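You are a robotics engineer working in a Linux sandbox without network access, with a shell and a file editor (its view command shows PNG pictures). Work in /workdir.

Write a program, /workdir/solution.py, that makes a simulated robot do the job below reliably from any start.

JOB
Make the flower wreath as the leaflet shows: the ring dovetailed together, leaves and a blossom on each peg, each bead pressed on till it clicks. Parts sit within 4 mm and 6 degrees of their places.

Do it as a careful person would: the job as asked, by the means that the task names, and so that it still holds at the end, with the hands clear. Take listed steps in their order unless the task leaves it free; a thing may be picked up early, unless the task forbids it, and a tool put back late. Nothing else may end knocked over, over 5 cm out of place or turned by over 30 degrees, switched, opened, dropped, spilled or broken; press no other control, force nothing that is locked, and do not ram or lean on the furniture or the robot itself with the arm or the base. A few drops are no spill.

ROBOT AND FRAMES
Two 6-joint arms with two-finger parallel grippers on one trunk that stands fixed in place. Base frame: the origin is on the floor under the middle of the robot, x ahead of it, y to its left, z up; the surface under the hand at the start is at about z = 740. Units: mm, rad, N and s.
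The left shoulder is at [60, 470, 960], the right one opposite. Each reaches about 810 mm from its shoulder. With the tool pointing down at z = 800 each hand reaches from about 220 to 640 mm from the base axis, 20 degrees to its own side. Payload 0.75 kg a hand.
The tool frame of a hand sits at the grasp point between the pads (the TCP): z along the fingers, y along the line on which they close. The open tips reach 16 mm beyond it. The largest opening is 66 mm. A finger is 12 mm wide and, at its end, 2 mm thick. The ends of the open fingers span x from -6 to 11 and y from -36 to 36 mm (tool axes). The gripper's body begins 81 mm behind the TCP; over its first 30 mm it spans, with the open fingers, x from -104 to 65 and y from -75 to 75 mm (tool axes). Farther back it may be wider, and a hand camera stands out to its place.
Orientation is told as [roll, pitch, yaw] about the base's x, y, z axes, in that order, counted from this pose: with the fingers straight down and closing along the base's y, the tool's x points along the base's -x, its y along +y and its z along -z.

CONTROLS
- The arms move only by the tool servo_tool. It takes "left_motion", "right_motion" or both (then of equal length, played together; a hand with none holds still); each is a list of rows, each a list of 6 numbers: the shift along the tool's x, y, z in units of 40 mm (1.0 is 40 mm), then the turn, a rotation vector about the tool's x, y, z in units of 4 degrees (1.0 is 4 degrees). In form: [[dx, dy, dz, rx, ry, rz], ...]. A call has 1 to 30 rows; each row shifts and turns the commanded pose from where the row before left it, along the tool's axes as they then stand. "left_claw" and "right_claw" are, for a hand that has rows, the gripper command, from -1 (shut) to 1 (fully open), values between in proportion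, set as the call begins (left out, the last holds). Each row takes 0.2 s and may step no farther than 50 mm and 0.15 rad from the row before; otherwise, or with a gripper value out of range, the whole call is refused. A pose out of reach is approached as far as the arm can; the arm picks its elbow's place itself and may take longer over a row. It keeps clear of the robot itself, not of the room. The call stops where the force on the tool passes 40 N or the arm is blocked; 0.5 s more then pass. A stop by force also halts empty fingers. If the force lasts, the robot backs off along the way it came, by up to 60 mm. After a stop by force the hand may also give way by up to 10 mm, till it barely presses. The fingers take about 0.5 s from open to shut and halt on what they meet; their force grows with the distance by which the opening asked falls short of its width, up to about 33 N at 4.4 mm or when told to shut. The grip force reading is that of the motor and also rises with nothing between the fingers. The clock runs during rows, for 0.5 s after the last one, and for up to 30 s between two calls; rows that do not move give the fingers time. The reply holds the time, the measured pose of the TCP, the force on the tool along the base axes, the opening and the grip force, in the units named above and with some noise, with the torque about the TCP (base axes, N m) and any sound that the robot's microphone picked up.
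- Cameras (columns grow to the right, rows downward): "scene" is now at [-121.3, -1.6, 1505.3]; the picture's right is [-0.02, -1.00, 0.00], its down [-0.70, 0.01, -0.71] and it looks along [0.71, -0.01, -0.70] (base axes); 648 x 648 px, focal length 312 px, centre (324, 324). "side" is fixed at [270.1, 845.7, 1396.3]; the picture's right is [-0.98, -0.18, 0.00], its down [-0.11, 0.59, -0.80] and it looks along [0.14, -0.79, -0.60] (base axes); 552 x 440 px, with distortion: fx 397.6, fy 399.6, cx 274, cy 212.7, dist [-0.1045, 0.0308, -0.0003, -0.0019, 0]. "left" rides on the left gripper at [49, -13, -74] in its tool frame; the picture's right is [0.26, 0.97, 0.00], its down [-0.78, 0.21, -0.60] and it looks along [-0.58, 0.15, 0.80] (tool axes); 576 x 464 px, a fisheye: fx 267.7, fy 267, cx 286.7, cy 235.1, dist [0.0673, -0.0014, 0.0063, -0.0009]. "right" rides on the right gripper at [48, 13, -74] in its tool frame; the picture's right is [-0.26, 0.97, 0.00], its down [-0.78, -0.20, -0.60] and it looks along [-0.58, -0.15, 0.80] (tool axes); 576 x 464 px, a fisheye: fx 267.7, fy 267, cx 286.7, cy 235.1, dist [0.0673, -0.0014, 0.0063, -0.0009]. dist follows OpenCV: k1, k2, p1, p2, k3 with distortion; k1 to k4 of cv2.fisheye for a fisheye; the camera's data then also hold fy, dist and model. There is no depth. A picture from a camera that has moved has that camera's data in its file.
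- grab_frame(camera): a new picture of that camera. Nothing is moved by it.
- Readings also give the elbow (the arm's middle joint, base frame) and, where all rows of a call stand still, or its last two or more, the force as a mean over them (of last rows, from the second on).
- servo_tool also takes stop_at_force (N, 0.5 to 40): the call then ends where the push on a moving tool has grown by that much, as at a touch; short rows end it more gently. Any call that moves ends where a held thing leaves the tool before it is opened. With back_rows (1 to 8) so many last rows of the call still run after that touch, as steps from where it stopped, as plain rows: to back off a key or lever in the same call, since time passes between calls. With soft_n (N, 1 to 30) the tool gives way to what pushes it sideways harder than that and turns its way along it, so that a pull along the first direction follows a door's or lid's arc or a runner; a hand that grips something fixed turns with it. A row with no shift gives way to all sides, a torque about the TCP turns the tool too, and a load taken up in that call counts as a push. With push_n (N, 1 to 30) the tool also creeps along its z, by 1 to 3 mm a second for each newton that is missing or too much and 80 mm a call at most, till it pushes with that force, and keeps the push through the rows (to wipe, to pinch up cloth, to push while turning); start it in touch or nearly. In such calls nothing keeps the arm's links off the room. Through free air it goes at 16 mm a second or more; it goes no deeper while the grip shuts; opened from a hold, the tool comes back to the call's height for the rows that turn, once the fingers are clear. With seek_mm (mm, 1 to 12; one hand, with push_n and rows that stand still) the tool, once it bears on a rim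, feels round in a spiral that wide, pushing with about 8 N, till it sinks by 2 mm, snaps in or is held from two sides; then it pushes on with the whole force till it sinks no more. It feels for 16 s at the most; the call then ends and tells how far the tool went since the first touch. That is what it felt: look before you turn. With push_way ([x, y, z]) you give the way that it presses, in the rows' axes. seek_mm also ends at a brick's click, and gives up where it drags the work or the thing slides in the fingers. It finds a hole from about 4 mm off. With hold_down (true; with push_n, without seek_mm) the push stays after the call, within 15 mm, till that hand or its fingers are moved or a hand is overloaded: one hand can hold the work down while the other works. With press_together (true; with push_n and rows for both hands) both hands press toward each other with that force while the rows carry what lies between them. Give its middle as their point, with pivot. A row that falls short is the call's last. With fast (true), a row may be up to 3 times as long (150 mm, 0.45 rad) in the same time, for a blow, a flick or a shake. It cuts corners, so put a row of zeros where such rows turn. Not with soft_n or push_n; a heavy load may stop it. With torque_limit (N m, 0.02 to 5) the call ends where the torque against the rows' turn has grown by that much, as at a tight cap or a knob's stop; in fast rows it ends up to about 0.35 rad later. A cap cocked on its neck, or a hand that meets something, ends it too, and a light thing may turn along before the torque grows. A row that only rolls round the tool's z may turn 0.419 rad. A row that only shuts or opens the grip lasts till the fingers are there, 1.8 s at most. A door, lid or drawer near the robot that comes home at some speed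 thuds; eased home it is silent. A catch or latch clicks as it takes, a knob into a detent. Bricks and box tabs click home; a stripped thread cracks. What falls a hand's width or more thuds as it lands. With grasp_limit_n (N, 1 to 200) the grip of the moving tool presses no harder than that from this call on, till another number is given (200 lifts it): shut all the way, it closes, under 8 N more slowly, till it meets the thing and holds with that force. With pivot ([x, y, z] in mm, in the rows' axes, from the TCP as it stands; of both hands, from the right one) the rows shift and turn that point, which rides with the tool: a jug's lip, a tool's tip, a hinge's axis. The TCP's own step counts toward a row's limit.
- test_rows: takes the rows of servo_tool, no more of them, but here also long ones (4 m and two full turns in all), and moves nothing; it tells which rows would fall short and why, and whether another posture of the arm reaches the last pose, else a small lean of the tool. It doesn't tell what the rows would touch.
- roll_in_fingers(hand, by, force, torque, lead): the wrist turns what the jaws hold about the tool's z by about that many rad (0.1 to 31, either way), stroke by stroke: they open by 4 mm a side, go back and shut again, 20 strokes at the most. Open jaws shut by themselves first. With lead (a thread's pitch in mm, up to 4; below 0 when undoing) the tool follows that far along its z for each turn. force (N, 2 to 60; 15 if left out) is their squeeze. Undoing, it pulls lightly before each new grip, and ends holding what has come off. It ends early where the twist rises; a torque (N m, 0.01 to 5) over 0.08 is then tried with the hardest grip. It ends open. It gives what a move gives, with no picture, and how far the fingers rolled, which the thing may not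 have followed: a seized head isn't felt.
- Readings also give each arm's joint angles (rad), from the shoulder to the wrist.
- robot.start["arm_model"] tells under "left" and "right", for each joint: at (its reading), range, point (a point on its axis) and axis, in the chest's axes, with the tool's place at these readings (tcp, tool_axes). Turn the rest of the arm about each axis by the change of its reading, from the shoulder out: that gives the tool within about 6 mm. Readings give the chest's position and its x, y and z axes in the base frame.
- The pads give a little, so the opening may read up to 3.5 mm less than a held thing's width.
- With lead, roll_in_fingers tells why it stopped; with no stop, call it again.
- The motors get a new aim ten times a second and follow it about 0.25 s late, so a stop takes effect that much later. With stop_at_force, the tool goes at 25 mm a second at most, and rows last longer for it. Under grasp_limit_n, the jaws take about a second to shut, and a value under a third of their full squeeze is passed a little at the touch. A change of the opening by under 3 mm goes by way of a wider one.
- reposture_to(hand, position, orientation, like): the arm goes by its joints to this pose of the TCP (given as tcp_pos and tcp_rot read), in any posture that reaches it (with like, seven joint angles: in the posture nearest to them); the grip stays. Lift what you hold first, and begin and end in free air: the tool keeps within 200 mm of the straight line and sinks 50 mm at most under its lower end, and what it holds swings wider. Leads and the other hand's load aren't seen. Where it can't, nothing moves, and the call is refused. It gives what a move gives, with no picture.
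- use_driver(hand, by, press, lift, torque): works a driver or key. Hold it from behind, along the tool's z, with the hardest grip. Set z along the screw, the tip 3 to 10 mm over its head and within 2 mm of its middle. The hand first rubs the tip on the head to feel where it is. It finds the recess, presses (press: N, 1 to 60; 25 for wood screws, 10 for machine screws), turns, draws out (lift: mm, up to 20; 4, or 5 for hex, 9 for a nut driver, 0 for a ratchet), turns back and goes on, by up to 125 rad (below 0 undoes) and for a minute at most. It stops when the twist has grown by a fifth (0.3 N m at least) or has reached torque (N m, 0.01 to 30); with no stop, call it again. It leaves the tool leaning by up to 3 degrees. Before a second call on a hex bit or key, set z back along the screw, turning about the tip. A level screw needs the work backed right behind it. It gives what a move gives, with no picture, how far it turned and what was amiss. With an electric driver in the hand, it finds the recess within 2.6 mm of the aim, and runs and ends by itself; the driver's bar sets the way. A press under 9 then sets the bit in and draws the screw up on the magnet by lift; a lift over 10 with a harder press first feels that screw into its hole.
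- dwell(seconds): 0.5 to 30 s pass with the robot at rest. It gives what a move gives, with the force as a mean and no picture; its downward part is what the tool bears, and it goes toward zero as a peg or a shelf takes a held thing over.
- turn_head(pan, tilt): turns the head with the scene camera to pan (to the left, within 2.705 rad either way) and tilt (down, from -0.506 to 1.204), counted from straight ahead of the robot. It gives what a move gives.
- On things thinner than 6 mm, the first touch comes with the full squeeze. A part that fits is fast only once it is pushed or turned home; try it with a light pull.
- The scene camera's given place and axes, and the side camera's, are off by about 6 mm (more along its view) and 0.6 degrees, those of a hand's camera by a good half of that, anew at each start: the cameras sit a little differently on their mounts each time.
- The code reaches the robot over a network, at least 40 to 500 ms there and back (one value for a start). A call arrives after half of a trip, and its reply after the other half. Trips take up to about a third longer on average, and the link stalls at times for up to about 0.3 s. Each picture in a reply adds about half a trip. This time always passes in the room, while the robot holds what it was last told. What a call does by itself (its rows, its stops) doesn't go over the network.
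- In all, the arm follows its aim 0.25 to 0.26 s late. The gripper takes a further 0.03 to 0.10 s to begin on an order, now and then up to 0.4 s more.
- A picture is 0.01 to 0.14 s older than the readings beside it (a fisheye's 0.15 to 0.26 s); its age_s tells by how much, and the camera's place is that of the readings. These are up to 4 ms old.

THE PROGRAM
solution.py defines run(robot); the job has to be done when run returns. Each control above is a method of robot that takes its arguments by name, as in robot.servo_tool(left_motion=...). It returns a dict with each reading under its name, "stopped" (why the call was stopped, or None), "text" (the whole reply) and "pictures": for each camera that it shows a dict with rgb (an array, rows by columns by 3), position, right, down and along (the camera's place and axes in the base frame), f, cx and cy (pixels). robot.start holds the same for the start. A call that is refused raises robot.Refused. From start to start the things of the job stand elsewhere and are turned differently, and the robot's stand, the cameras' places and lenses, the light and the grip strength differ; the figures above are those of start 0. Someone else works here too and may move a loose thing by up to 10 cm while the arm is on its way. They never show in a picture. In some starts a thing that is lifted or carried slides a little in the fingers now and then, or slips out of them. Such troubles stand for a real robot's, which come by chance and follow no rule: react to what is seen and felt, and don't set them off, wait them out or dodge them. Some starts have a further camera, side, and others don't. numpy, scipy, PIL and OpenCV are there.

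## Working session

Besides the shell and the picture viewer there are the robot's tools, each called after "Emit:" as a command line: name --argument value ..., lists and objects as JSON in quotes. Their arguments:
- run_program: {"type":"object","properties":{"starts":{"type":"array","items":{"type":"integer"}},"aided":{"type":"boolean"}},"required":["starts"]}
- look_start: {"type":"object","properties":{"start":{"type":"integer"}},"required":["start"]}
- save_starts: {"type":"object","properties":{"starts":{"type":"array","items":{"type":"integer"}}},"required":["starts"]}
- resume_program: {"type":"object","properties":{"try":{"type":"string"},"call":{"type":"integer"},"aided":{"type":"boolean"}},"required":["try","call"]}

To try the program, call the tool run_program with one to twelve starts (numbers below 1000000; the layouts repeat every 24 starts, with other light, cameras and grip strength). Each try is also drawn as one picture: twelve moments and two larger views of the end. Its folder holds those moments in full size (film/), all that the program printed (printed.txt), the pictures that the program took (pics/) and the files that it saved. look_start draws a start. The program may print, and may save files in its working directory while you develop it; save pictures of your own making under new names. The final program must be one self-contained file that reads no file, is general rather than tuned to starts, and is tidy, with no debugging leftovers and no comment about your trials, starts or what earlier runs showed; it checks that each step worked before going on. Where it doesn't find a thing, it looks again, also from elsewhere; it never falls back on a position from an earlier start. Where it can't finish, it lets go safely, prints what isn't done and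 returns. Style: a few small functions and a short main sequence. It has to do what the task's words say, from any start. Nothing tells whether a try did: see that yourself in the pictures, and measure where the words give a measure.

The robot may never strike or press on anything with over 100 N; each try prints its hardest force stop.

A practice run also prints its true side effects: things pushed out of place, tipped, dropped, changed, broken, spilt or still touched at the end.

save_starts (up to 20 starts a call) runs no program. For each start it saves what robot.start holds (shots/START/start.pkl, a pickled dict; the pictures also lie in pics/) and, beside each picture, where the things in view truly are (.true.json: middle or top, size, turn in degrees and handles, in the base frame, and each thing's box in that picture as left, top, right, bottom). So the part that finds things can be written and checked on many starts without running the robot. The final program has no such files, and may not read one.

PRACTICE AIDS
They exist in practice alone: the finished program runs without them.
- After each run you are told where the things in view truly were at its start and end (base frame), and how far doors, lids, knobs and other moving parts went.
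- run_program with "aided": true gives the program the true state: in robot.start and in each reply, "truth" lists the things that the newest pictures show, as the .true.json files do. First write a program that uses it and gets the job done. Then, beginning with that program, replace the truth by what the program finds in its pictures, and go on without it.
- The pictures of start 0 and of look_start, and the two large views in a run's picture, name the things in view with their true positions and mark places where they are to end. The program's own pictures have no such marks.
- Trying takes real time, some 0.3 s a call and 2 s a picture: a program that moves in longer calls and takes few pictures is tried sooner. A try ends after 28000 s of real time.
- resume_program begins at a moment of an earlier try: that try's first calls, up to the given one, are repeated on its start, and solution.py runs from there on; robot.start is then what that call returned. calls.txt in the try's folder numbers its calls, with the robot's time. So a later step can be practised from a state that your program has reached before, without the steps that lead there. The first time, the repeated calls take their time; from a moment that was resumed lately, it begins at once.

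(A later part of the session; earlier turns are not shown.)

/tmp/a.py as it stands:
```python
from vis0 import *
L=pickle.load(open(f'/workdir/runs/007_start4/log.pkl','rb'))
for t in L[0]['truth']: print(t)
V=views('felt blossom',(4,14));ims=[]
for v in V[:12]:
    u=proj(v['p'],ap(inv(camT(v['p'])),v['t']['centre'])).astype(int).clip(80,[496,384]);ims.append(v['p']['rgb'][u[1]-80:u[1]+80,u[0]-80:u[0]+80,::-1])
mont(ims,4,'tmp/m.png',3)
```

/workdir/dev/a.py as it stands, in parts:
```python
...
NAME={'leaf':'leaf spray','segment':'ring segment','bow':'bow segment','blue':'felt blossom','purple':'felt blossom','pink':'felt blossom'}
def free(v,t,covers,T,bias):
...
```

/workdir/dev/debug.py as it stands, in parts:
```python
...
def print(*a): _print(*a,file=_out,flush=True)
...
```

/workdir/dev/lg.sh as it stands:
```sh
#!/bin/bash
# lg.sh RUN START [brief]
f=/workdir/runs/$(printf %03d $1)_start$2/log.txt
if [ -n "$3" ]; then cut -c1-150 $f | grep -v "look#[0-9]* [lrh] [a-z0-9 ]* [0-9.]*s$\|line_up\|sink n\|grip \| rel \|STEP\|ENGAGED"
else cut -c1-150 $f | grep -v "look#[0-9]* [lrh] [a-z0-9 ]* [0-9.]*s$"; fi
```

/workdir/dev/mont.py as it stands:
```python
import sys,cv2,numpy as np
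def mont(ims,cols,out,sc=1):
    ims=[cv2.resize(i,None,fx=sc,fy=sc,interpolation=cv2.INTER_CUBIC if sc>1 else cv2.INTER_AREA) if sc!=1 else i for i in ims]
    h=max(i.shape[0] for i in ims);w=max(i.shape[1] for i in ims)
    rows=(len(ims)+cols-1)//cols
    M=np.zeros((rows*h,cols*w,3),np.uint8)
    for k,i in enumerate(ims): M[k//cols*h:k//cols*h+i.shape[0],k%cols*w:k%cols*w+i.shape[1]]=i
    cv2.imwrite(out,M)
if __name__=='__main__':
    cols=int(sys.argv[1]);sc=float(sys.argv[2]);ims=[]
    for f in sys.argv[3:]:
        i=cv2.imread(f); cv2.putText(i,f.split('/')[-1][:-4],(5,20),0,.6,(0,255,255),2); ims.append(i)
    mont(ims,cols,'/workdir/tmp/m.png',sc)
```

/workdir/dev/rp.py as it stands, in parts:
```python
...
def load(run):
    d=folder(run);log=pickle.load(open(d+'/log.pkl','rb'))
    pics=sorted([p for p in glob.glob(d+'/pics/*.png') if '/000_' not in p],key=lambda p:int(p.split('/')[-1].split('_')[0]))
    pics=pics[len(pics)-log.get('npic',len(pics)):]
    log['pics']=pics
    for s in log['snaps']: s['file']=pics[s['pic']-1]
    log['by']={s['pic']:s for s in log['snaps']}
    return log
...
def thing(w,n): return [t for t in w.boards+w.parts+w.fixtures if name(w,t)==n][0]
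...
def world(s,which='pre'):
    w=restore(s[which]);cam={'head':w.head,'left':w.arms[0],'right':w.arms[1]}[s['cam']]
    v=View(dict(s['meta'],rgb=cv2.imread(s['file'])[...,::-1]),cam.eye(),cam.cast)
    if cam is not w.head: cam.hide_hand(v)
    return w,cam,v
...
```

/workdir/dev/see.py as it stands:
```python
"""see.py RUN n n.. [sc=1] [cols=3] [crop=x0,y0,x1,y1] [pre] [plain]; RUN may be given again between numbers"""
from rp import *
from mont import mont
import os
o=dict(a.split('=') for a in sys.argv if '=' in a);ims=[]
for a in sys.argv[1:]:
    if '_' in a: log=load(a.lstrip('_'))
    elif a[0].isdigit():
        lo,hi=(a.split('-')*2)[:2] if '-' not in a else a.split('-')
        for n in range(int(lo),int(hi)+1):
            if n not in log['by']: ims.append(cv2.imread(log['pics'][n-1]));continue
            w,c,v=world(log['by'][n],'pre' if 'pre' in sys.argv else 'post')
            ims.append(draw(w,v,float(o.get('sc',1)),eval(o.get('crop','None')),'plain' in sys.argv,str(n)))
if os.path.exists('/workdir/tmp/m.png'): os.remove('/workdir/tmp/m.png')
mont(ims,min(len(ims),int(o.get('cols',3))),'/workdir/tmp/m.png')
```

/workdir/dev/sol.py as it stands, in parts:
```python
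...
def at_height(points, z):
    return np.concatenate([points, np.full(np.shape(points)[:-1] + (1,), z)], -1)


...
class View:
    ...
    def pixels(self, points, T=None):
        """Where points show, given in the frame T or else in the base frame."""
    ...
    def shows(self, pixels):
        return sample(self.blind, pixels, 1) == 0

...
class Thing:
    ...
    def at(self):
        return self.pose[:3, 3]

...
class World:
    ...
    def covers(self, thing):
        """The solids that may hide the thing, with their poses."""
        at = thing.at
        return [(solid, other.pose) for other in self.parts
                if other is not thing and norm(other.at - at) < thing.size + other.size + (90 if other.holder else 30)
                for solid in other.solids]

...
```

```bash
cd /workdir; for s in 16 17; do echo == $s; dev/lg.sh 18 $s b | grep -v level; done; echo == 15; cat runs/018_start15/log.txt | cut -c1-150 | head -12
```

```text
== 16
   7 survey bo00.43 be40.53 mat (516.0 32.0 740.0 y0.0 t0.0)
  13 fingers True [1.1 1.3 0.6|-0.1 0.2 -0.0]
  44 fingers True [0.8 -1.8 3.8|-0.1 -0.0 0.1]
  63 ring (555.0 60.2 743.0 y30.0 t0.0) 2 errors [array([ 0.7,  0.4, -0.7, -1.9,  0.7, -1. ]), array([ 0.8,  0.5, -0. , -2.6, -0.4,  3.5])]
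  63 PICK call 33 se0 left cost 3.6 w42 (619.9 61.5 742.2 y-104.2 t0.3) lean 30 at [ -1.7 -18.1   4.2] to (546.0 370.0 750.0 y-30.0 t0.0)
  95 PUT se0 (545.8 370.0 749.7 y-30.2 t0.0)
  95 PICK call 56 bo0 left cost 3.5 w42 (461.0 -28.8 742.3 y22.7 t0.0) lean -22 at [-2.1 19.8  3.9] to (555.0 60.2 743.0 y30.0 t0.0)
 119 PUT bo0 (553.7 60.7 742.9 y30.6 t0.0)
 119 PICK call 76 se2 left cost 2.1 w42 (408.6 189.9 749.3 y12.9 t0.7) lean 11 at [ -1.7 -18.1   3.5] to (471.0 107.4 743.0 y90.6 t0.0)
 157 PUT se2 (468.6 108.3 742.8 y90.4 t0.0) 0[1.1 1.6 -0.5|0.1 0.1 -0.3]
 157 PICK call 103 le4 left cost 1.3 w20 (431.6 377.3 760.3 y-1.0 t0.0) lean 11 at [-0.8  0.   1. ] to (468.6 108.3 753.0 y-179.6 t0.0)
 201 PUT le4 (467.2 108.1 753.4 y-179.0 t0.0) 1[-0.2 0.2 0.7|0.0 0.0 0.2]
 201 PICK call 129 bl0 right cost 8.6 w50 (405.7 -325.3 760.2 y42.8 t0.0) lean 37 at [2.5 2.4 1.2] to (467.0 108.3 757.0 y-53.1 t0.0)
 220 TROUBLE the grasp of the blue failed ['in advance', 'in pick']
 241 PUT bl0 (371.0 -356.4 750.2 y142.8 t0.0)
 241 PICK call 155 bl0 right cost 5.1 w50 (371.0 -356.4 750.2 y142.8 t0.0) lean 37 at [-0.6  3.4  3.9] to (467.7 109.1 757.0 y19.0 t0.0)
 250 TROUBLE the grasp of the blue failed ['in advance', 'in pick']
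 264 PUT bl0 (370.3 -355.8 750.1 y144.5 t0.0)
 264 PICK call 176 bl0 right cost 5.0 w50 (370.3 -355.8 750.1 y144.5 t0.0) lean 37 at [-0.6  3.4  3.9] to (467.8 109.4 757.0 y19.0 t0.0)
 273 TROUBLE the grasp of the blue failed ['in advance', 'in pick']
 287 PUT bl0 (370.2 -354.5 750.2 y144.4 t0.0)
 287 PICK call 198 bl0 right cost 5.1 w50 (370.2 -354.5 750.2 y144.4 t0.0) lean 37 at [2.5 2.4 3.8] to (467.8 109.6 757.0 y-53.0 t0.0)
 297 TROUBLE the grasp of the blue failed ['in advance', 'in pick']
 312 PUT bl0 (370.8 -357.0 750.2 y102.2 t0.0)
 312 PICK call 218 bl0 right cost 5.1 w50 (370.8 -357.0 750.2 y102.2 t0.0) lean 37 at [2.5 2.4 3.8] to (467.8 109.8 757.0 y-53.0 t0.0)
 362 PUT bl0 (468.7 107.3 759.8 y-54.1 t0.3) 1[1.1 -0.0 3.4|-0.0 0.3 -1.5]
 362 PICK call 254 bl0 left cost 0.8 w50 (468.7 107.3 759.8 y-54.1 t0.3) lean 11 at [-1.6  2.1  0.2] to (468.0 108.2 757.0 y-52.6 t0.0)
 404 PUT bl0 (462.5 112.8 759.8 y-53.6 t0.2) 1[0.4 0.9 3.2|0.2 -0.1 -0.1]
 404 PICK call 286 bl0 left cost 0.7 w50 (462.5 112.8 759.8 y-53.6 t0.2) lean 11 at [-1.6  2.1  0.2] to (461.5 112.6 757.0 y-53.5 t0.0)
 432 PUT bl0 (456.7 108.4 759.6 y-49.7 t0.1) 1[0.1 0.8 3.1|0.4 0.2 -0.7]
 432 PICK call 314 bl0 left cost 0.7 w50 (456.7 108.4 759.6 y-49.7 t0.1) lean 11 at [-1.6  2.1  0.2] to (455.9 107.8 757.0 y-49.0 t0.0)
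 475 PUT bl0 (453.3 108.5 759.3 y-49.6 t0.2) 1[-0.3 1.7 3.1|0.1 -0.2 0.1]
 475 PICK call 358 bl0 left cost 0.7 w50 (453.3 108.5 759.3 y-49.6 t0.2) lean 11 at [-1.6  2.1  0.2] to (392.0 216.0 750.0 y72.0 t0.0)
timeError: time cap

 481 END calls 363 pics 78 cpu 16
== 17
   9 survey bo00.38 be30.52 be40.48 mat (484.0 20.0 740.0 y0.0 t0.0)
  15 fingers True [-0.6 2.9 -10.3|-0.1 -0.1 -0.1]
  52 fingers True [-1.5 0.9 -4.1|0.1 0.1 -0.3]
  78 ring (490.8 -72.3 743.0 y-60.0 t0.0) 3 errors [array([-0.6,  0.1, -0.7,  1.9, -1.6,  1.2]), array([-0.6, -0.5, -0.1,  2.7, -0. , -0.9])]
  78 PICK call 33 bo0 right cost 5.4 w42 (468.4 -62.9 742.8 y122.0 t0.3) lean -0 at [ -2.1 -19.8   3. ] to (490.8 -72.3 743.0 y-60.0 t0.0)
 128 PUT bo0 (491.7 -71.6 742.8 y-60.6 t0.1)
 128 PICK call 59 se1 left cost 3.4 w42 (512.2 90.5 742.5 y-149.5 t0.1) lean 30 at [0.  0.  4.2] to (396.7 -70.7 743.0 y-120.6 t0.0)
 233 PUT se1 (395.2 -63.3 742.7 y-123.3 t0.1) 0[-0.6 -1.5 0.2|0.6 -0.8 -1.7]
 233 PICK call 120 le3 right cost 1.0 w20 (521.1 -239.1 759.8 y92.5 t0.0) lean 11 at [ 0.8 -0.   1. ] to (395.2 -63.3 753.0 y-33.3 t0.0)
 301 PUT le3 (394.2 -63.6 753.4 y-34.3 t0.0) 5[0.5 0.1 1.0|0.0 0.0 -1.6]
 301 PICK call 155 bl1 right cost 0.6 w50 (537.5 -430.2 760.1 y25.5 t0.1) lean 11 at [-2.5  0.9  0.2] to (393.7 -63.4 757.0 y93.3 t0.0)
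 317 TROUBLE the grasp of the blue failed ['in advance', 'in pick']
 328  look#37 r le0 le2 le4 pi0 pu0 tr0 MISS bl1 0.3s
 344  look#38 r le0 le2 le4 pi0 pu0 tr0 MISS bl1 0.1s
 344 TROUBLE the blue does not show where it was ['in recover', 'in set_down', 'in let_go', 'in expect']
 355  look#39 r bl0 bo0 le2 le4 pi0 pu0 pu1 tr0 MISS bl1 0.1s
 358 PICK call 188 bl1 right cost 0.9 w50 (526.5 -287.9 751.5 y18.8 t0.3) lean 0 at [-2.   1.5 -0.3] to (391.5 -60.3 757.0 y93.3 t0.0)
 401 PUT bl1 (388.9 -62.7 759.7 y94.7 t0.7) 5[-0.5 -1.6 3.1|-0.4 -0.3 -0.2]
 401 PICK call 217 bl1 right cost 0.7 w50 (388.9 -62.7 759.7 y94.7 t0.7) lean 11 at [-2.5  0.9  0.2] to (387.4 -62.4 757.0 y94.9 t0.0)
 438 PUT bl1 (386.9 -66.1 759.5 y95.6 t0.8) 5[-1.5 -0.0 3.0|-0.2 -0.6 -0.9]
 438 PICK call 244 bl1 right cost 0.6 w50 (386.9 -66.1 759.5 y95.6 t0.8) lean 11 at [-2.5  0.9  0.2] to (386.8 -64.6 757.0 y96.5 t0.0)
 474 PUT bl1 (386.4 -60.9 757.6 y91.4 t0.1) 5[-1.3 -0.1 2.5|0.7 0.3 -0.5]
 474 PICK call 271 be3 left cost 2.3 w16 (598.3 218.7 756.7 y-0.4 t0.2) lean 21 at [ 0.   0.  -1.6] to (386.5 -59.5 770.0 y-34.1 t0.0)
timeError: time cap

 481 END calls 272 pics 58 cpu 11
== 15
   8 survey bo00.26 le40.53 be30.50 be40.31 mat (504.0 -88.0 740.0 y0.0 t0.0)
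  12 fingers True [1.8 -3.3 -6.5|-0.1 -0.0 -0.1]
  12  look#2 r bl0 MISS pi0 0.3s
  16 fingers True [1.9 -3.4 -6.5|-0.1 -0.1 -0.1]
  16  look#3 r  MISS pi0 0.3s
  22 fingers True [2.1 -3.6 -6.4|-0.2 -0.2 -0.2]
  22  look#4 r  MISS pi0 0.3s
Traceback (most recent call last):
  File "solution.py", line 1690, in run
    try: _run(_Robot(robot))
         ~~~~^^^^^^^^^^^^^^^
  File "solution.py", line 1596, in run
```

```bash
cd /workdir; grep -h -A6 "PICK.* bl[01]" runs/018_start*/log.txt | grep "grip 0\|PICK" | cut -c1-130 | sed 's/call [0-9]*//; s/to (.*//' | head -50; for s in 8 14; do echo == $s; dev/lg.sh 18 $s b | grep -v level | cut -c1-140; done
```

```text
 248 PICK  bl0 right cost 1.7 w50 (330.7 -356.7 760.2 y42.7 t0.0) lean 11 at [0.  2.6 0.2] 
 273  grip 0.0 -> 45.2
 294 PICK  bl0 left cost 1.3 w50 (327.1 -4.4 746.2 y-42.0 t0.4) lean -11 at [1.5 2.1 0.2] 
 322  grip 0.0 -> 0.0
 334 PICK  bl0 left cost 2.1 w50 (356.1 -60.0 745.5 y44.3 t0.2) lean 21 at [-2.9  0.3  0.6] 
 352  grip 0.0 -> 38.9
 390 PICK  bl0 left cost 3.7 w50 (394.3 -96.9 745.9 y6.3 t0.2) lean 30 at [-0.8 -3.1  0.9] 
 418  grip 0.0 -> 35.1
 453 PICK  bl0 left cost 1.5 w50 (371.7 -25.6 745.6 y-42.6 t0.1) lean 11 at [ 1.5 -2.1  0.2] 
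 480  grip 0.0 -> 34.0
 193 PICK  bl0 right cost 1.0 w50 (385.8 -414.0 760.2 y42.6 t0.1) lean 11 at [0.  2.6 0.2] 
 208  grip 0.0 -> 45.1
 232 PICK  bl0 right cost 0.8 w50 (475.4 -178.1 759.6 y-155.0 t0.8) lean -0 at [ 0.8  2.4 -0.3] 
 246  grip 0.0 -> 34.2
 294 PICK  bl0 right cost 0.6 w50 (392.8 -137.3 745.6 y-11.7 t0.3) lean 0 at [-2.  -1.5 -0.3] 
 305  grip 0.0 -> 33.9
 323 PICK  bl0 right cost 0.6 w50 (392.0 -136.0 746.3 y60.2 t0.3) lean 0 at [-2.   1.5 -0.3] 
 334  grip 0.0 -> 50.1
 201 PICK  bl0 right cost 8.6 w50 (405.7 -325.3 760.2 y42.8 t0.0) lean 37 at [2.5 2.4 1.2] 
 220  grip 0.0 -> 38.5
 241 PICK  bl0 right cost 5.1 w50 (371.0 -356.4 750.2 y142.8 t0.0) lean 37 at [-0.6  3.4  3.9] 
 250  grip 0.0 -> 35.0
 264 PICK  bl0 right cost 5.0 w50 (370.3 -355.8 750.1 y144.5 t0.0) lean 37 at [-0.6  3.4  3.9] 
 273  grip 0.0 -> 25.9
 287 PICK  bl0 right cost 5.1 w50 (370.2 -354.5 750.2 y144.4 t0.0) lean 37 at [2.5 2.4 3.8] 
 297  grip 0.0 -> 35.1
 312 PICK  bl0 right cost 5.1 w50 (370.8 -357.0 750.2 y102.2 t0.0) lean 37 at [2.5 2.4 3.8] 
 327  grip 0.0 -> 45.7
 362 PICK  bl0 left cost 0.8 w50 (468.7 107.3 759.8 y-54.1 t0.3) lean 11 at [-1.6  2.1  0.2] 
 386  grip 0.0 -> 50.0
 404 PICK  bl0 left cost 0.7 w50 (462.5 112.8 759.8 y-53.6 t0.2) lean 11 at [-1.6  2.1  0.2] 
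 413  grip 0.0 -> 45.5
 432 PICK  bl0 left cost 0.7 w50 (456.7 108.4 759.6 y-49.7 t0.1) lean 11 at [-1.6  2.1  0.2] 
 445  grip 0.0 -> 45.5
 475 PICK  bl0 left cost 0.7 w50 (453.3 108.5 759.3 y-49.6 t0.2) lean 11 at [-1.6  2.1  0.2] 
 301 PICK  bl1 right cost 0.6 w50 (537.5 -430.2 760.1 y25.5 t0.1) lean 11 at [-2.5  0.9  0.2] 
 317  grip 0.0 -> 38.3
 358 PICK  bl1 right cost 0.9 w50 (526.5 -287.9 751.5 y18.8 t0.3) lean 0 at [-2.   1.5 -0.3] 
 371  grip 0.0 -> 50.4
 401 PICK  bl1 right cost 0.7 w50 (388.9 -62.7 759.7 y94.7 t0.7) lean 11 at [-2.5  0.9  0.2] 
 414  grip 0.0 -> 45.5
 438 PICK  bl1 right cost 0.6 w50 (386.9 -66.1 759.5 y95.6 t0.8) lean 11 at [-2.5  0.9  0.2] 
 452  grip 0.0 -> 45.3
== 8
   8 survey bo00.42 bl10.45 be40.48 mat (528.0 -36.0 740.0 y0.0 t0.0)
  12 fingers True [0.7 -1.4 -8.7|0.1 -0.1 -0.0]
  43 fingers True [0.0 1.2 -4.8|-0.2 0.1 -0.1]
  69 ring (536.7 -113.9 743.0 y-60.0 t0.0) 4 errors [array([ 0.5, -0.3,  0.2, -2.5, -1.1, -0.8]), array([ 0.2, -1. ,  0.4, -0.3,  0.6, -2.9]
  69 PICK call 34 bo0 right cost 2.0 w42 (422.9 -99.5 743.1 y-27.7 t0.4) lean -11 at [ -2.1 -19.8   3.5] to (536.7 -113.9 743.0 y-60.0 t0.0)
 104 PUT bo0 (536.6 -114.2 742.6 y-60.1 t0.0)
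 104 PICK call 57 se1 left cost 3.3 w42 (572.6 86.5 745.5 y-82.2 t9.1) lean 18 at [ -6.9 -35.6   3.9] to (392.0 -48.0 743.0 y-90.0 t0.0)
 143 PUT se1 (393.7 -47.1 742.7 y-89.8 t0.0)
 143 PICK call 82 se4 left cost 7.5 w42 (737.2 311.6 743.9 y-86.9 t5.1) lean -37 at [ -1.7 -18.1   4.7] to (392.0 -136.0 743.0 y-120.0 t0.0)
 181 PUT se4 (392.0 -136.8 743.1 y-120.1 t0.1)
 181 PICK call 106 se1 right cost 5.6 w42 (393.9 -46.7 742.7 y-89.7 t0.0) lean -32 at [ -6.9 -35.6   4.3] to (584.5 -31.9 743.0 y-0.2 t0.0)
 227 PUT se1 (584.5 -31.8 742.8 y-0.2 t0.0) 0[0.8 1.2 0.3|0.0 -0.2 -0.2]
 227 PICK call 135 le4 right cost 6.1 w36 (637.5 -275.1 759.7 y94.1 t0.1) lean 30 at [-30.    6.6   1.7] to (584.5 -31.8 753.0 y89.8 t0.0)
 242 STOPPED stopped in row 4 (right hand): the held thing left the tool; the commanded pose is now the measured one
 242 TEXT stopped in row 4 (right hand): the held thing left the tool; the commanded pose is now the measured one
 242 TROUBLE the right arm stopped: stopped in row 4 (right hand): the held thing left the tool; the commanded pose is now the measured one 
 255 PICK call 151 le0 right cost 5.0 w36 (400.7 -293.1 760.3 y94.1 t0.0) lean 30 at [30.  -6.6  1.7] to (585.8 -32.2 753.0 y-90.0 t0.0)
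 266 TROUBLE the grasp of the leaf failed ['in advance', 'in pick']
 272 PICK call 165 le4 right cost 7.8 w36 (640.2 -274.4 760.3 y85.9 t4.9) lean -27 at [-30.2   7.1   1.4] to (588.4 -30.4 753.0 y90.0 t0.0)
 282 TROUBLE the grasp of the leaf failed ['in advance', 'in pick']
 289 PICK call 179 le4 right cost 7.2 w36 (640.8 -274.1 760.5 y104.6 t11.9) lean -44 at [-29.9   6.5   1.8] to (588.3 -30.2 753.0 y90.1 t0.0
 301 TROUBLE the grasp of the leaf failed ['in advance', 'in pick']
 310 PICK call 193 le4 right cost 3.7 w44 (627.4 -298.2 749.0 y159.3 t0.1) lean 21 at [-28.4   0.    2.8] to (392.0 -48.0 743.0 y180.0 t0.0)
 339 PUT le4 (391.8 -45.5 743.5 y-179.7 t0.1)
 339 PICK call 214 le4 right cost 5.2 w36 (391.8 -45.5 743.5 y-179.7 t0.1) lean 30 at [-30.    6.6   3. ] to (586.9 -30.6 753.0 y89.6 t0.0)
 362 TROUBLE the grasp of the leaf failed ['in advance', 'in pick']
: too many troubles

 362 END calls 225 pics 49 cpu 13
== 14
   8 survey bo00.39 be40.45 mat (484.0 -84.0 740.0 y0.0 t0.0)
  12 fingers True [0.5 3.3 -4.2|0.0 -0.0 -0.2]
  45 fingers True [-2.3 3.4 -3.7|-0.2 -0.0 -0.1]
  77 ring (540.5 -115.3 743.0 y-20.0 t0.0) 3 errors [array([ 0.2,  1.1, -0.9, -0.1,  1.3,  1.8]), array([-0.4, -0.6, -0.1,  1.8, -2.7, -0.3]
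  77 PICK call 35 bo0 right cost 2.0 w42 (547.4 -93.1 743.0 y-22.6 t0.2) lean 21 at [ -2.1 -19.8   3.9] to (540.5 -115.3 743.0 y-20.0 t0.0)
 112 PUT bo0 (541.8 -115.9 743.0 y-20.0 t0.0)
 112 PICK call 58 se1 right cost 2.2 w42 (354.8 -95.2 742.3 y109.8 t0.8) lean 11 at [0.  0.  3.5] to (469.0 -177.0 743.0 y-80.0 t0.0)
 164 PUT se1 (471.8 -175.9 742.6 y-79.2 t0.0) 0[0.4 -0.1 -0.3|-0.1 0.0 -0.0]
 164 PICK call 99 le1 right cost 1.0 w20 (451.0 -301.1 759.7 y89.9 t0.0) lean 11 at [-0.8  0.   1. ] to (471.8 -175.9 753.0 y-169.2 t0.0)
 193 PUT le1 (471.9 -175.7 753.5 y-170.0 t0.0) 5[-0.9 0.3 0.9|-0.1 0.0 -0.1]
 193 PICK call 123 bl0 right cost 1.0 w50 (385.8 -414.0 760.2 y42.6 t0.1) lean 11 at [0.  2.6 0.2] to (470.9 -175.7 757.0 y-151.9 t0.0)
 232 PUT bl0 (475.4 -178.1 759.6 y-155.0 t0.8) 5[-0.4 1.7 3.1|-0.7 0.3 -4.0]
 232 PICK call 153 bl0 right cost 0.8 w50 (475.4 -178.1 759.6 y-155.0 t0.8) lean -0 at [ 0.8  2.4 -0.3] to (474.3 -176.9 757.0 y-151.0 t0.0)
 246 TROUBLE the grasp of the blue failed ['in advance', 'in pick']
 265 PUT bl0 (393.0 -137.2 746.1 y-11.7 t0.4)
 265 PICK call 176 le1 right cost 1.2 w44 (473.1 -180.1 753.7 y-171.1 t0.1) lean -0 at [27.   0.   0.5] to (472.1 -185.7 753.0 y-166.3 t0.0)
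 294 PUT le1 (471.2 -185.6 753.3 y-166.5 t0.0) 5[0.6 0.3 1.4|-0.6 -0.6 0.3]
 294 PICK call 201 bl0 right cost 0.6 w50 (392.8 -137.3 745.6 y-11.7 t0.3) lean 0 at [-2.  -1.5 -0.3] to (471.8 -185.4 757.0 y67.1 t0.0)
 305 TROUBLE the grasp of the blue failed ['in advance', 'in pick']
 323 PUT bl0 (392.0 -136.0 746.3 y60.2 t0.3)
 323 PICK call 225 bl0 right cost 0.6 w50 (392.0 -136.0 746.3 y60.2 t0.3) lean 0 at [-2.   1.5 -0.3] to (472.4 -184.7 757.0 y139.5 t0.0)
 346 STOPPED stopped in row 3 (right hand): the held thing left the tool; the commanded pose is now the measured one
 346 TEXT stopped in row 3 (right hand): the held thing left the tool; the commanded pose is now the measured one
 346 TROUBLE the right arm stopped: stopped in row 3 (right hand): the held thing left the tool; the commanded pose is now the measured one 
 352 PICK call 248 le1 right cost 1.6 w44 (471.3 -184.5 753.4 y-166.5 t0.0) lean 11 at [26.2  0.   1. ] to (436.0 -378.0 750.0 y60.0 t0.0)
 360  look#58 r bo0 le0 le3 ma0 se0 tr0 MISS le1 0.2s
 360 TROUBLE the leaf does not show where it was ['in advance', 'in lay_down', 'in pick', 'in expect']
 371  look#59 r bl1 bo0 le0 le3 le4 ma0 pi0 pu0 se0 tr0 MISS le1 0.2s
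 373 PICK call 259 le1 right cost 1.6 w44 (483.6 -185.0 754.2 y15.5 t0.3) lean 11 at [-26.2  -0.    1. ] to (436.0 -378.0 750.0 y-120.0 t0.0
 403 PUT le1 (434.6 -378.3 749.7 y-120.2 t0.0)
 403 PICK call 279 se1 right cost 2.7 w42 (474.0 -185.6 742.0 y-78.0 t0.6) lean 20 at [ -6.9 -35.6   3.9] to (634.0 -202.0 743.0 y-90.0 t0.0
 411 TROUBLE the segment lies otherwise than planned ['in advance', 'in lay_down', 'in pick']
: too many troubles

 411 END calls 281 pics 65 cpu 16
```

```bash
cd /workdir; for s in 12 14 16 17; do grep -A4 "grip 0.0 -> [2345]" runs/018_start$s/log.txt | grep "grip 0.0\|look#" | awk -v s=$s '/grip/{g=$5;n=1;next} n&&/bl[01]/{printf "%s:%s:%s ", s,g,$2;n=0}'; echo; done
```

```text
12:45.2:look#38 12:35.1:look#50 
14:45.1:look#35 14:34.2:look#41 14:42.8:look#45 14:33.9:look#51 14:50.1:look#55 14:42.8:look#63 
16:38.5:look#37 16:35.0:look#41 16:25.9:look#45 16:35.1:look#49 16:45.7:look#53 16:50.0:look#59 16:45.5:look#65 16:45.5:look#71 
17:41.1:look#20 17:38.3:look#37 17:50.4:look#43 17:45.5:look#49 17:45.3:look#55 
```

```bash
cd /workdir && python3 dev/see.py 18_14 34 35 41 51 55 18_16 36 37 41 45 18_17 36 37 43 cols=4 sc=1.5 crop=150,120,410,340 plain
```

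```text
(no output)
```

View /workdir/tmp/m.png

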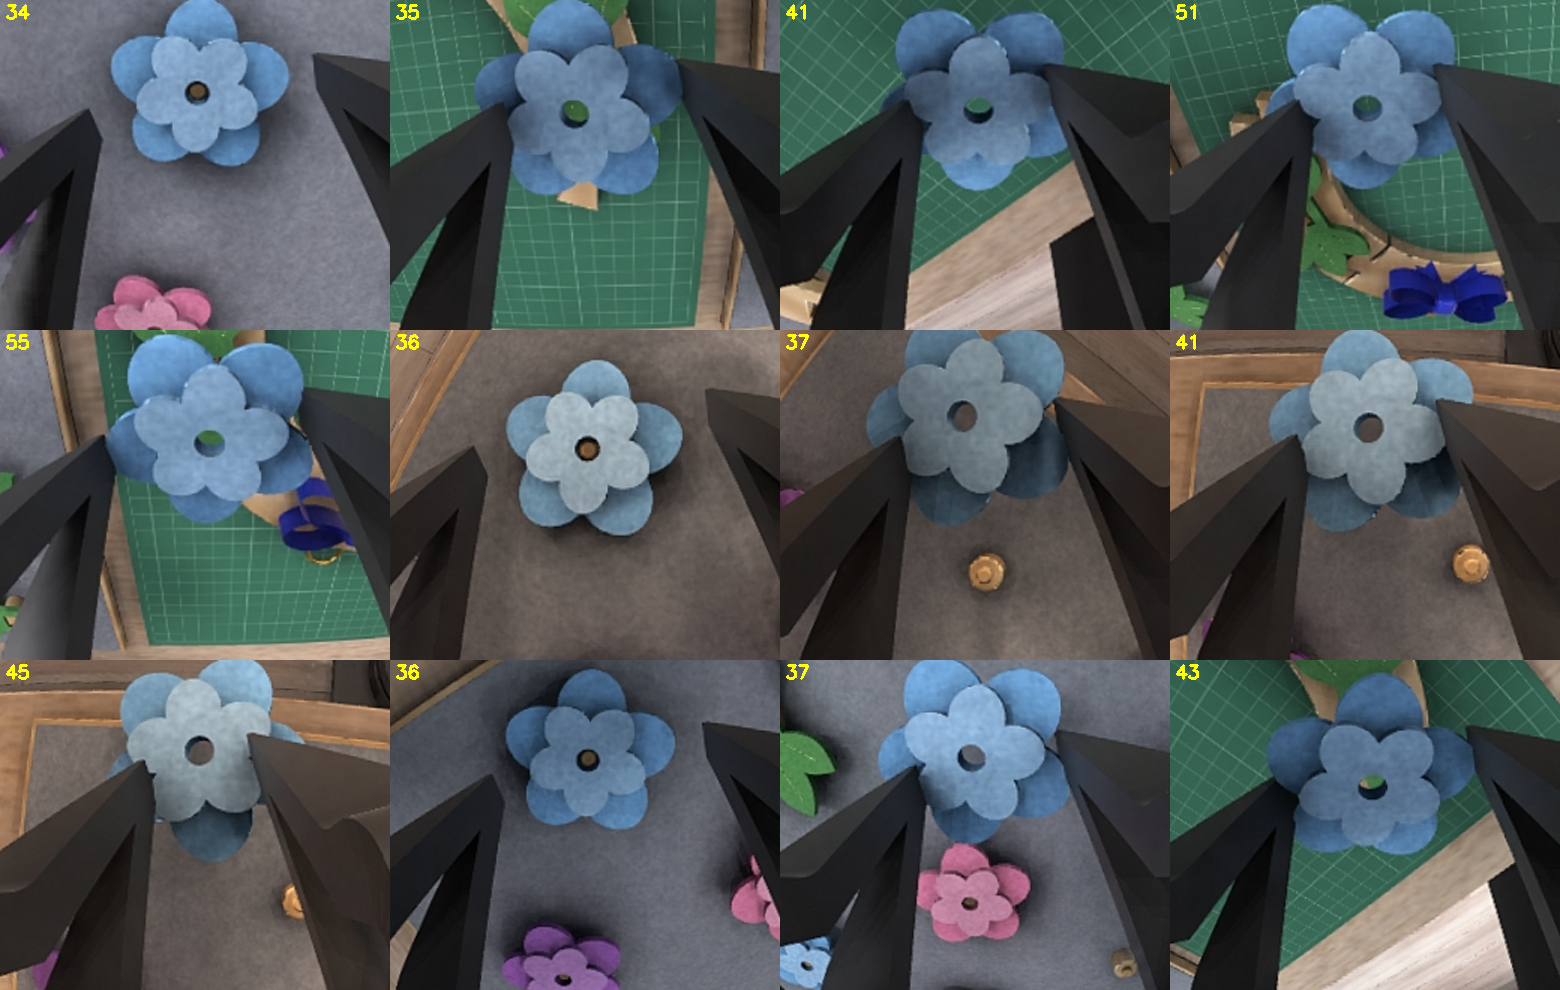

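```bash
cd /workdir && grep -h "level bl" runs/018_start*/log.txt | tr '\n' ';'; cat > dev/b.py <<'E'
exec(open('/workdir/dev/a.py').read().split('rows=[]')[0])
for r in [14,16,17]:
    log=load('18_%d'%r)
    for s in log['snaps'][8:]:
        if not s['truth'] or not any(n[:2]=='bl' for n in s['wanted']) or s['pic']>58: continue
        w,c,v=world(s,'post');out=[]
        for n in s['seen']:
            t=thing(w,n)
            if t.kind not in NAME or norm(v.T[:3,3]-t.at)>200: continue
            if v.shows(v.pixels(at_height(t.solids[0].rim,0),t.pose)).mean()<.6: continue
            L=min((x for x in s['truth'] if x['name']==NAME[t.kind]),key=lambda x:norm(np.array(x['centre'])-t.at),default=None)
            if L is None or norm(np.array(L['centre'])-t.at)>35 or L['tilt']>1: continue
            a,b=free(v,t,w.covers(t),t.pose,0),free(v,t,w.covers(t),t.pose,1)
            if a is None: continue
            z=L['foot_top_z'][0]
            out.append('%s%s@%d d%.0f est%.1f z%.1f/%.1f o%.2f'%(n,'*'*bool(t.holder),z,norm(v.T[:3,3]-t.at),t.at[2]-z,a[0][2,3]-z,b[0][2,3]-z,b[1]))
        if r!=16 or s['pic'] in(35,36,38,39,40): print(r,s['pic'],' | '.join(sorted(out)[:3]))
E
python3 dev/b.py
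```

```text
 241  level bl0 1.0 t0.3; 264  level bl0 0.8 t0.5; 287  level bl0 0.8 t0.2; 312  level bl0 0.7 t0.3; 474  level bl1 2.1 t0.9;14 33 bl0@760 d147 est0.3 z0.9/1.0 o-0.03 | pi0@760 d194 est0.4 z0.7/0.5 o0.05
14 34 bl0@760 d124 est0.4 z0.7/0.6 o0.02 | pi0@760 d180 est0.4 z0.5/0.3 o0.07
14 35 bo0@743 d182 est-0.2 z-0.7/1.8 o-0.68 | le1@753 d152 est0.7 z1.4/1.9 o-0.15 | le3@760 d185 est-0.4 z-0.5/-0.6 o0.02
14 36 bl0*@777 d104 est3.3 z3.3/3.0 o0.14 | bo0@743 d167 est-0.2 z-0.5/0.8 o-0.50 | le1@753 d129 est0.7 z0.7/0.8 o-0.03
14 37 bl0*@767 d104 est1.7 z1.7/1.6 o0.07 | bo0@743 d158 est-0.3 z-0.5/0.2 o-0.36 | le1@753 d118 est0.7 z0.6/0.1 o0.23
14 38 bl0@757 d146 est2.6 z2.6/2.9 o-0.07 | bo0@743 d186 est-0.3 z-0.4/1.0 o-0.43 | le1@753 d152 est0.7 z1.0/1.1 o-0.03
14 39 bl0@757 d144 est2.3 z2.3/2.2 o0.01 | le1@753 d150 est0.7 z0.6/-0.1 o0.23 | se1@743 d161 est-1.3 z-1.5/-0.5 o-0.38
14 40 bl0@757 d124 est2.2 z2.0/1.8 o0.11 | le1@753 d130 est0.7 z0.5/0.2 o0.16 | se1@743 d141 est-1.2 z-1.0/-0.2 o-0.36
14 41 bl0*@801 d104 est2.0 z1.9/2.0 o-0.03
14 42 bl0@743 d149 est3.1 z3.1/2.9 o0.06
14 49 bl0@743 d158 est2.5 z2.7/3.0 o-0.08
14 50 bl0@743 d123 est2.4 z2.1/2.0 o0.03
14 51 bl0*@801 d105 est1.7 z1.7/0.4 o0.77
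14 52 bl0@743 d150 est3.3 z3.3/3.1 o0.06 | le1@753 d193 est0.3 z0.4/0.4 o0.02
14 53 bl0@743 d156 est2.9 z3.0/3.2 o-0.05
14 54 bl0@743 d123 est2.7 z2.4/2.3 o0.06
14 55 le1@753 d150 est0.4 z0.8/-0.1 o0.24 | se1@743 d160 est-0.3 z-1.8/-0.1 o-0.44
14 56 bl0*@781 d101 est1.6 z1.6/1.6 o-0.02 | le1@753 d128 est0.4 z0.8/-0.3 o0.52 | se1@743 d138 est-0.4 z-0.9/-0.0 o-0.38
14 57 
16 35 bl0@760 d142 est0.5 z0.8/1.2 o-0.09 | le0@760 d187 est-0.2 z-0.5/0.2 o-0.15 | le1@760 d187 est-0.1 z-0.1/0.5 o-0.17
16 36 bl0@760 d121 est0.6 z0.7/0.9 o-0.07 | le0@760 d171 est-0.3 z-0.6/-0.1 o-0.13 | le1@760 d171 est-0.1 z-0.1/0.3 o-0.15
16 38 bl0@750 d151 est1.0 z0.9/1.3 o-0.11
16 39 bl0@750 d152 est0.2 z0.2/0.2 o-0.01 | pu0@760 d171 est0.1 z0.3/-0.2 o0.13
16 40 bl0@750 d124 est0.2 z0.1/0.3 o-0.10
17 35 bl1@760 d152 est0.0 z0.3/-0.0 o0.08 | pu0@760 d166 est0.1 z0.4/0.6 o-0.05 | pu1@760 d197 est0.1 z0.2/0.5 o-0.06
17 36 bl1@760 d130 est0.1 z0.2/0.0 o0.06 | pu0@760 d149 est0.1 z0.2/0.1 o0.02 | pu1@760 d181 est-0.0 z-0.0/0.2 o-0.05
17 37 le2@760 d183 est-0.1 z-0.1/0.2 o-0.06 | le4@760 d161 est0.0 z-0.5/-0.1 o-0.08 | pi0@760 d183 est0.3 z1.4/1.8 o-0.09
17 38 le2@760 d184 est-0.1 z-0.3/0.0 o-0.06 | le4@760 d160 est0.0 z-0.5/-0.1 o-0.07 | pi0@760 d182 est0.3 z1.3/1.0 o0.07
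17 39 
17 40 bl1@750 d172 est1.5 z1.6/1.9 o-0.07 | pi0@760 d174 est0.4 z1.1/1.4 o-0.08
17 41 bl1@750 d157 est1.4 z1.5/1.8 o-0.07 | le2@760 d175 est-0.2 z-0.6/-0.1 o-0.12 | le4@760 d195 est-0.0 z0.7/2.1 o-0.23
17 42 bl1@750 d127 est1.3 z1.2/1.2 o-0.03 | le4@760 d175 est-0.1 z0.3/1.1 o-0.17 | pu1@760 d142 est0.1 z0.3/0.4 o-0.04
17 43 bo0@743 d175 est-0.3 z-0.4/0.7 o-0.34 | le3@753 d155 est0.6 z1.0/1.7 o-0.17 | se1@743 d166 est-0.4 z-0.4/2.5 o-0.74
17 44 bl1*@779 d105 est2.4 z2.6/2.6 o-0.00 | bo0@743 d144 est-0.4 z-0.6/-0.3 o-0.18 | le3@753 d131 est0.7 z0.8/0.9 o-0.05
17 45 bl1*@766 d105 est2.1 z2.1/1.9 o0.10 | bo0@743 d132 est-0.4 z-0.5/-0.2 o-0.18 | le3@753 d119 est0.6 z0.5/0.2 o0.14
17 46 bl1@757 d144 est2.7 z2.7/2.6 o0.02 | bo0@743 d165 est-0.5 z-0.6/0.1 o-0.34 | le3@753 d150 est0.7 z1.0/1.5 o-0.18
17 47 bl1@757 d153 est2.7 z2.9/3.1 o-0.05 | bo0@743 d187 est-0.5 z-0.6/0.8 o-0.35 | le3@753 d159 est0.8 z1.2/2.1 o-0.23
17 48 bl1@757 d130 est2.6 z2.5/2.4 o0.04 | bo0@743 d167 est-0.5 z-0.6/0.3 o-0.35 | le3@753 d136 est0.8 z1.0/1.4 o-0.16
17 49 bo0@743 d182 est-0.5 z-0.7/1.4 o-0.56 | le3@753 d153 est0.8 z1.2/0.9 o0.09 | se1@743 d164 est-0.5 z-0.7/-0.7 o0.02
17 50 bl1*@780 d109 est2.2 z2.3/2.1 o0.08 | bo0@743 d171 est-0.5 z-0.7/0.0 o-0.26 | le3@753 d136 est0.8 z0.7/0.3 o0.14
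17 51 bl1*@766 d109 est2.5 z2.5/2.4 o0.06 | bo0@743 d160 est-0.5 z-0.6/-0.0 o-0.26 | le3@753 d123 est0.8 z0.8/0.5 o0.14
17 52 bl1@757 d150 est2.5 z2.6/2.3 o0.08 | bo0@743 d188 est-0.5 z-0.7/-0.6 o-0.05 | le3@753 d155 est0.8 z1.1/0.6 o0.14
17 53 bl1@757 d153 est2.6 z2.7/2.8 o-0.02 | bo0@743 d187 est-0.5 z-0.7/1.3 o-0.50 | le3@753 d158 est0.8 z1.1/1.9 o-0.22
17 54 bl1@757 d132 est2.5 z2.4/2.5 o-0.03 | bo0@743 d168 est-0.6 z-0.7/0.5 o-0.44 | le3@753 d137 est0.8 z1.1/1.1 o-0.03
17 55 bo0@743 d184 est-1.2 z-1.3/0.7 o-0.52 | le3@753 d155 est0.9 z0.9/1.2 o-0.08 | se1@743 d166 est-1.3 z-1.5/-0.6 o-0.31
17 56 bl1*@778 d111 est2.6 z2.6/2.2 o0.19 | bo0@743 d171 est-1.1 z-1.1/0.0 o-0.41 | le3@753 d137 est0.9 z0.7/0.2 o0.18
17 57 bl1*@764 d111 est2.5 z2.4/1.9 o0.25 | bo0@743 d159 est-1.0 z-0.7/0.6 o-0.56 | le3@753 d123 est0.8 z0.6/0.5 o0.07
17 58 bl1@757 d158 est2.1 z2.1/2.1 o-0.02 | bo0@743 d194 est-1.0 z-1.0/0.7 o-0.38 | le3@753 d163 est0.9 z1.0/0.9 o0.01
```

```bash
cd /workdir && for s in 13 19; do echo == $s; dev/lg.sh 18 $s b | grep -v level | cut -c1-140; done;  echo == 12; dev/lg.sh 18 12 b | grep -v level | cut -c1-140 | head -16
```

```text
== 13
  10 survey bo00.24 se20.50 se30.45 se40.45 pi00.51 mat (496.0 16.0 740.0 y0.0 t0.0)
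  16 fingers True [0.7 -1.7 0.7|0.2 0.0 -0.0]
  57 fingers True [-0.9 4.0 1.5|-0.2 0.1 0.0]
  84 ring (535.6 0.1 743.0 y0.0 t0.0) 2 errors [array([ 0.3,  0.6,  0.2, -0.8,  2.5, -0.8]), array([ 0.7,  0.1, -0.4, -2.5,  1. , -2.8])]
  84 PICK call 33 bo0 right cost 3.9 w42 (543.1 -94.2 743.0 y-105.1 t0.0) lean 30 at [ -2.1 -19.8   4.2] to (535.6 0.1 743.0 y0.0 t0.0)
 102  look#14 r be2 le1 le2 le4 ma0 MISS bo0 0.3s
 102 TROUBLE the bow does not show where it was ['in advance', 'in pick', 'in expect']
 114  look#15 r be1 be2 bl1 le1 le2 le4 ma0 pi0 pu1 se2 tr0 tr1 MISS bo0 0.3s
 117 PICK call 46 bo0 right cost 2.2 w42 (541.5 -82.4 741.5 y72.7 t0.1) lean 11 at [-6.9 35.6  3.5] to (348.0 -70.0 743.0 y60.0 t0.0)
 157 PUT bo0 (349.9 -70.4 742.7 y59.9 t2.5)
 157 PICK call 67 bo0 left cost 3.6 w42 (349.9 -70.4 742.7 y59.9 t2.5) lean 23 at [-6.9 35.6  3.9] to (535.6 0.1 743.0 y0.0 t0.0)
 180 TEXT left hand out of reach, approached as far as the arm can: row 3 (row 3: the arm would meet the robot's body; short by 4.0 mm and 0
 180 TROUBLE the left arm stopped: out of reach ['in advance', 'in pick', 'in glide', 'in follow', 'in send']
 185 PICK call 78 bo0 left cost 3.5 w42 (349.5 -70.8 742.2 y59.9 t1.2) lean 22 at [-6.9 35.6  3.9] to (535.6 0.1 743.0 y0.0 t0.0)
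 189 TEXT left hand out of reach, approached as far as the arm can: row 3 (row 3: the arm would meet the robot's body; short by 3.0 mm and 0
 189 TROUBLE the left arm stopped: out of reach ['in advance', 'in pick', 'in glide', 'in follow', 'in send']
 194 PICK call 84 bo0 right cost 3.5 w42 (349.5 -70.9 742.0 y59.9 t0.9) lean 21 at [ -6.9 -35.6   3.9] to (535.6 0.1 743.0 y0.0 t0.0)
 243 PUT bo0 (535.9 -0.1 742.9 y0.0 t0.0)
 243 PICK call 109 se2 left cost 5.6 w42 (558.9 198.9 748.8 y89.9 t0.1) lean 21 at [0.  0.  3.9] to (488.3 82.2 743.0 y60.0 t0.0)
 406 TROUBLE the segment does not go in ['in advance', 'in dovetail', 'in engage']
 426 PUT se2 (456.5 103.6 742.8 y89.8 t0.0)
 426 PICK call 231 bo0 right cost 3.4 w42 (544.7 -13.5 743.8 y1.9 t0.7) lean 30 at [ -6.9 -35.6   4.2] to (535.6 0.1 743.0 y0.0 t0.0)
 478 PUT bo0 (537.0 0.1 742.9 y0.2 t0.0)
 478 PICK call 258 se2 left cost 4.2 w42 (456.3 104.0 742.9 y89.9 t0.0) lean 21 at [ -6.9 -35.6   3.9] to (489.3 82.2 743.0 y60.2 t0.0)
timeError: time cap

 486 END calls 259 pics 56 cpu 12
== 19
   8 survey bo00.19 se20.49 se30.49 se40.46 pi00.34 be10.41 be20.32 be30.21 be40.18 mat (540.0 -28.0 740.0 y0.0 t0.0)
  13 fingers True [-0.2 -0.8 -0.2|0.1 -0.1 0.2]
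  45 fingers True [0.3 -2.7 -0.2|0.0 0.1 -0.1]
  79 ring (576.7 13.6 743.0 y30.0 t0.0) 1 errors [array([ 0.1, -0.2, -0.6, -1.9, -1.1,  1.4]), array([ 0. , -0.6,  1. , -1.1, -0.7,  1.5])]
  79 PICK call 35 se0 left cost 22.5 w6 (595.2 71.2 743.7 y-57.3 t7.1) lean 30 at [ 0.   0.  17.5] to (392.0 238.0 750.0 y-150.0 t0.0)
 122  look#17 l be4 bo0 le2 ma0 tr0 MISS se0 0.2s
 122 TROUBLE the segment does not show where it was ['in advance', 'in lay_down', 'in set_down', 'in let_go', 'in expect']
 129  look#18 l be1 be4 bo0 le2 ma0 se3 tr0 MISS se0 0.5s
 132 PICK call 71 se4 left cost 22.4 w6 (624.7 98.3 745.0 y-52.9 t0.0) lean 37 at [ 0.   0.  17.5] to (546.0 304.0 750.0 y0.0 t0.0)
 140  look#20 l ma0 se3 tr0 MISS se4 0.4s
 140 TROUBLE the segment does not show where it was ['in advance', 'in lay_down', 'in pick', 'in expect']
 154  look#21 l bo0 ma0 se3 tr0 MISS se4 0.5s
 164  look#22 l bo0 ma0 se3 tr0 MISS se4 0.4s
 181  look#24 l se0 se3 tr0 MISS se4 0.5s
 184  look#25 l bo0 ma0 se0 se3 tr0 MISS se4 0.1s
 187  look#26 l bo0 le2 ma0 se0 se3 tr0 MISS se4 0.4s
 205  look#27 l le3 ma0 se0 se3 tr0 MISS se4 0.2s
 208  look#28 l ma0 se3 tr0 MISS se4 0.5s
 225  look#29 r bo0 le3 ma0 se0 tr0 tr1 MISS se4 0.1s
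 239  look#30 l be4 le2 se0 se3 tr0 MISS se4 0.5s
 242 PICK call 113 bo0 right cost 2.1 w42 (440.0 -33.9 742.6 y94.1 t2.5) lean 11 at [-2.1 19.8  3.5] to (392.0 -48.0 743.0 y60.0 t0.0)
 282 PUT bo0 (394.5 -48.7 743.0 y59.6 t0.0)
 282 PICK call 139 bo0 left cost 5.0 w42 (394.5 -48.7 743.0 y59.6 t0.0) lean -32 at [-6.9 35.6  4.3] to (576.7 13.6 743.0 y30.0 t0.0)
 313  look#38 l ma0 se3 tr0 MISS bo0 0.2s
 321 PUT bo0 (577.7 12.8 742.9 y28.9 t0.0)
 321 PICK call 162 se2 left cost 25.0 w6 (725.9 284.0 745.0 y-172.9 t0.0) lean 37 at [ 0.   0.  17.5] to (392.0 -92.0 743.0 y-150.0 t0.0)
 333  look#40 l se3 se4 tr0 MISS se2 0.4s
 333 TROUBLE the segment does not show where it was ['in advance', 'in lay_down', 'in pick', 'in expect']
 340  look#41 l bo0 se0 se3 se4 tr0 MISS se2 0.4s
 343  look#42 l se0 se3 se4 tr0 MISS se2 0.4s
 358  look#44 l se0 se3 se4 tr0 MISS se2 0.4s
 361  look#45 l bo0 se0 se3 se4 tr0 MISS se2 0.4s
 363  look#46 l se0 se3 se4 tr0 MISS se2 0.3s
 380  look#47 l be0 be4 bo0 le2 ma0 se0 se3 se4 tr0 MISS se2 0.1s
 383  look#48 l bo0 ma0 se3 se4 tr0 MISS se2 0.4s
 386  look#49 l be4 bo0 le3 le4 ma0 se3 se4 tr0 MISS se2 0.3s
 389  look#50 l ma0 se3 se4 tr0 MISS se2 0.4s
 394  look#51 l be1 be2 se3 se4 tr0 MISS se2 0.3s
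 399  look#52 l se4 MISS se2 0.3s
 408  look#53 l be1 be4 le2 se3 se4 tr0 MISS se2 0.2s
 411  look#54 l be1 be2 le2 ma0 se0 se3 se4 tr0 MISS se2 0.3s
 415  look#55 l be0 be2 bo0 le2 ma0 se0 se3 se4 tr0 MISS se2 0.4s
 418  look#56 l be0 be2 le2 ma0 se0 se4 tr0 MISS se2 0.3s
 433  look#57 r bo0 le3 le4 ma0 se3 tr0 tr1 MISS se2 0.1s
 448  look#58 l be1 be2 le2 tr0 MISS se2 0.1s
 463  look#59 r be4 le1 ma0 se0 tr0 MISS se2 0.2s
timeError: time cap

 480 END calls 223 pics 59 cpu 24
== 12
   8 survey bo00.26 mat (444.0 24.0 740.0 y0.0 t0.0)
  14 fingers True [-1.4 0.8 -4.8|-0.1 -0.1 0.0]
  52 fingers True [-1.1 -0.2 -6.0|0.1 0.1 -0.2]
  76 ring (346.1 88.4 743.0 y120.0 t0.0) 1 errors [array([-0.7, -0.3,  0.2,  1.9, -3. ,  3. ]), array([-0. ,  0.5, -0.9, -1. ,  1.6,  0.2])]
  76 PICK call 33 se0 left cost 0.8 w42 (414.0 80.8 742.3 y-32.2 t0.3) lean 11 at [0.  0.  3.5] to (392.0 216.0 750.0 y60.0 t0.0)
 105 PUT se0 (392.1 215.8 749.8 y60.1 t0.0)
 105 PICK call 53 bo0 right cost 3.4 w42 (546.5 -12.8 742.4 y95.6 t0.7) lean 21 at [-2.1 19.8  3.9] to (346.1 88.4 743.0 y120.0 t0.0)
 148 PUT bo0 (346.8 89.9 743.0 y119.4 t0.0)
 148 PICK call 78 se4 left cost 1.6 w42 (513.2 285.5 749.6 y89.8 t0.4) lean -0 at [-6.9 35.6  3. ] to (441.8 88.8 743.0 y59.4 t0.0)
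 206 PUT se4 (440.6 92.1 742.8 y60.4 t0.0) 0[-0.0 -0.8 -0.2|-0.1 -0.0 -0.3]
 206 PICK call 117 le2 left cost 2.1 w20 (348.5 369.8 760.1 y-0.1 t0.1) lean 11 at [-0.8  0.   1. ] to (440.6 92.1 753.0 y150.4 t0.0)
 248 PUT le2 (441.9 91.9 753.5 y150.5 t0.0) 5[-0.8 -0.7 0.8|0.0 0.0 -0.1]
 248 PICK call 145 bl0 right cost 1.7 w50 (330.7 -356.7 760.2 y42.7 t0.0) lean 11 at [0.  2.6 0.2] to (326.0 -4.0 743.0 y-42.0 t0.0)
 294 PUT bl0 (327.1 -4.4 746.2 y-42.0 t0.4)
 294 PICK call 170 bl0 left cost 1.3 w50 (327.1 -4.4 746.2 y-42.0 t0.4) lean -11 at [1.5 2.1 0.2] to (442.9 92.6 757.0 y-11.3 t0.0)
 322 TROUBLE the grasp of the blue failed ['in advance', 'in pick']
```

```bash
cd /workdir && python3 dev/see.py 18_19 1 15 17 18 40 41 cols=3 sc=1
```

```text
Traceback (most recent call last):
  File "/workdir/dev/see.py", line 13, in <module>
    ims.append(draw(w,v,float(o.get('sc',1)),eval(o.get('crop','None')),'plain' in sys.argv,str(n)))
               ~~~~^^^^^^^^^^^^^^^^^^^^^^^^^^^^^^^^^^^^^^^^^^^^^^^^^^^^^^^^^^^^^^^^^^^^^^^^^^^^^^^^
  File "/workdir/dev/rp.py", line 49, in draw
    for q,ok in zip(px,v.shows(px)):
                       ~~~~~~~^^^^
  File "/workdir/dev/sol.py", line 325, in shows
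    return sample(self.blind, pixels, 1) == 0
           ~~~~~~^^^^^^^^^^^^^^^^^^^^^^^
  File "/workdir/dev/sol.py", line 98, in sample
    values = cv2.remap(image, grid if grid.ndim == 3 else grid[None], None, cv2.INTER_LINEAR,
cv2.error: OpenCV(4.12.0) /io/opencv/modules/imgproc/src/imgwarp.cpp:1703: error: (-215:Assertion failed) !_map1.empty() in function 'remap'
```

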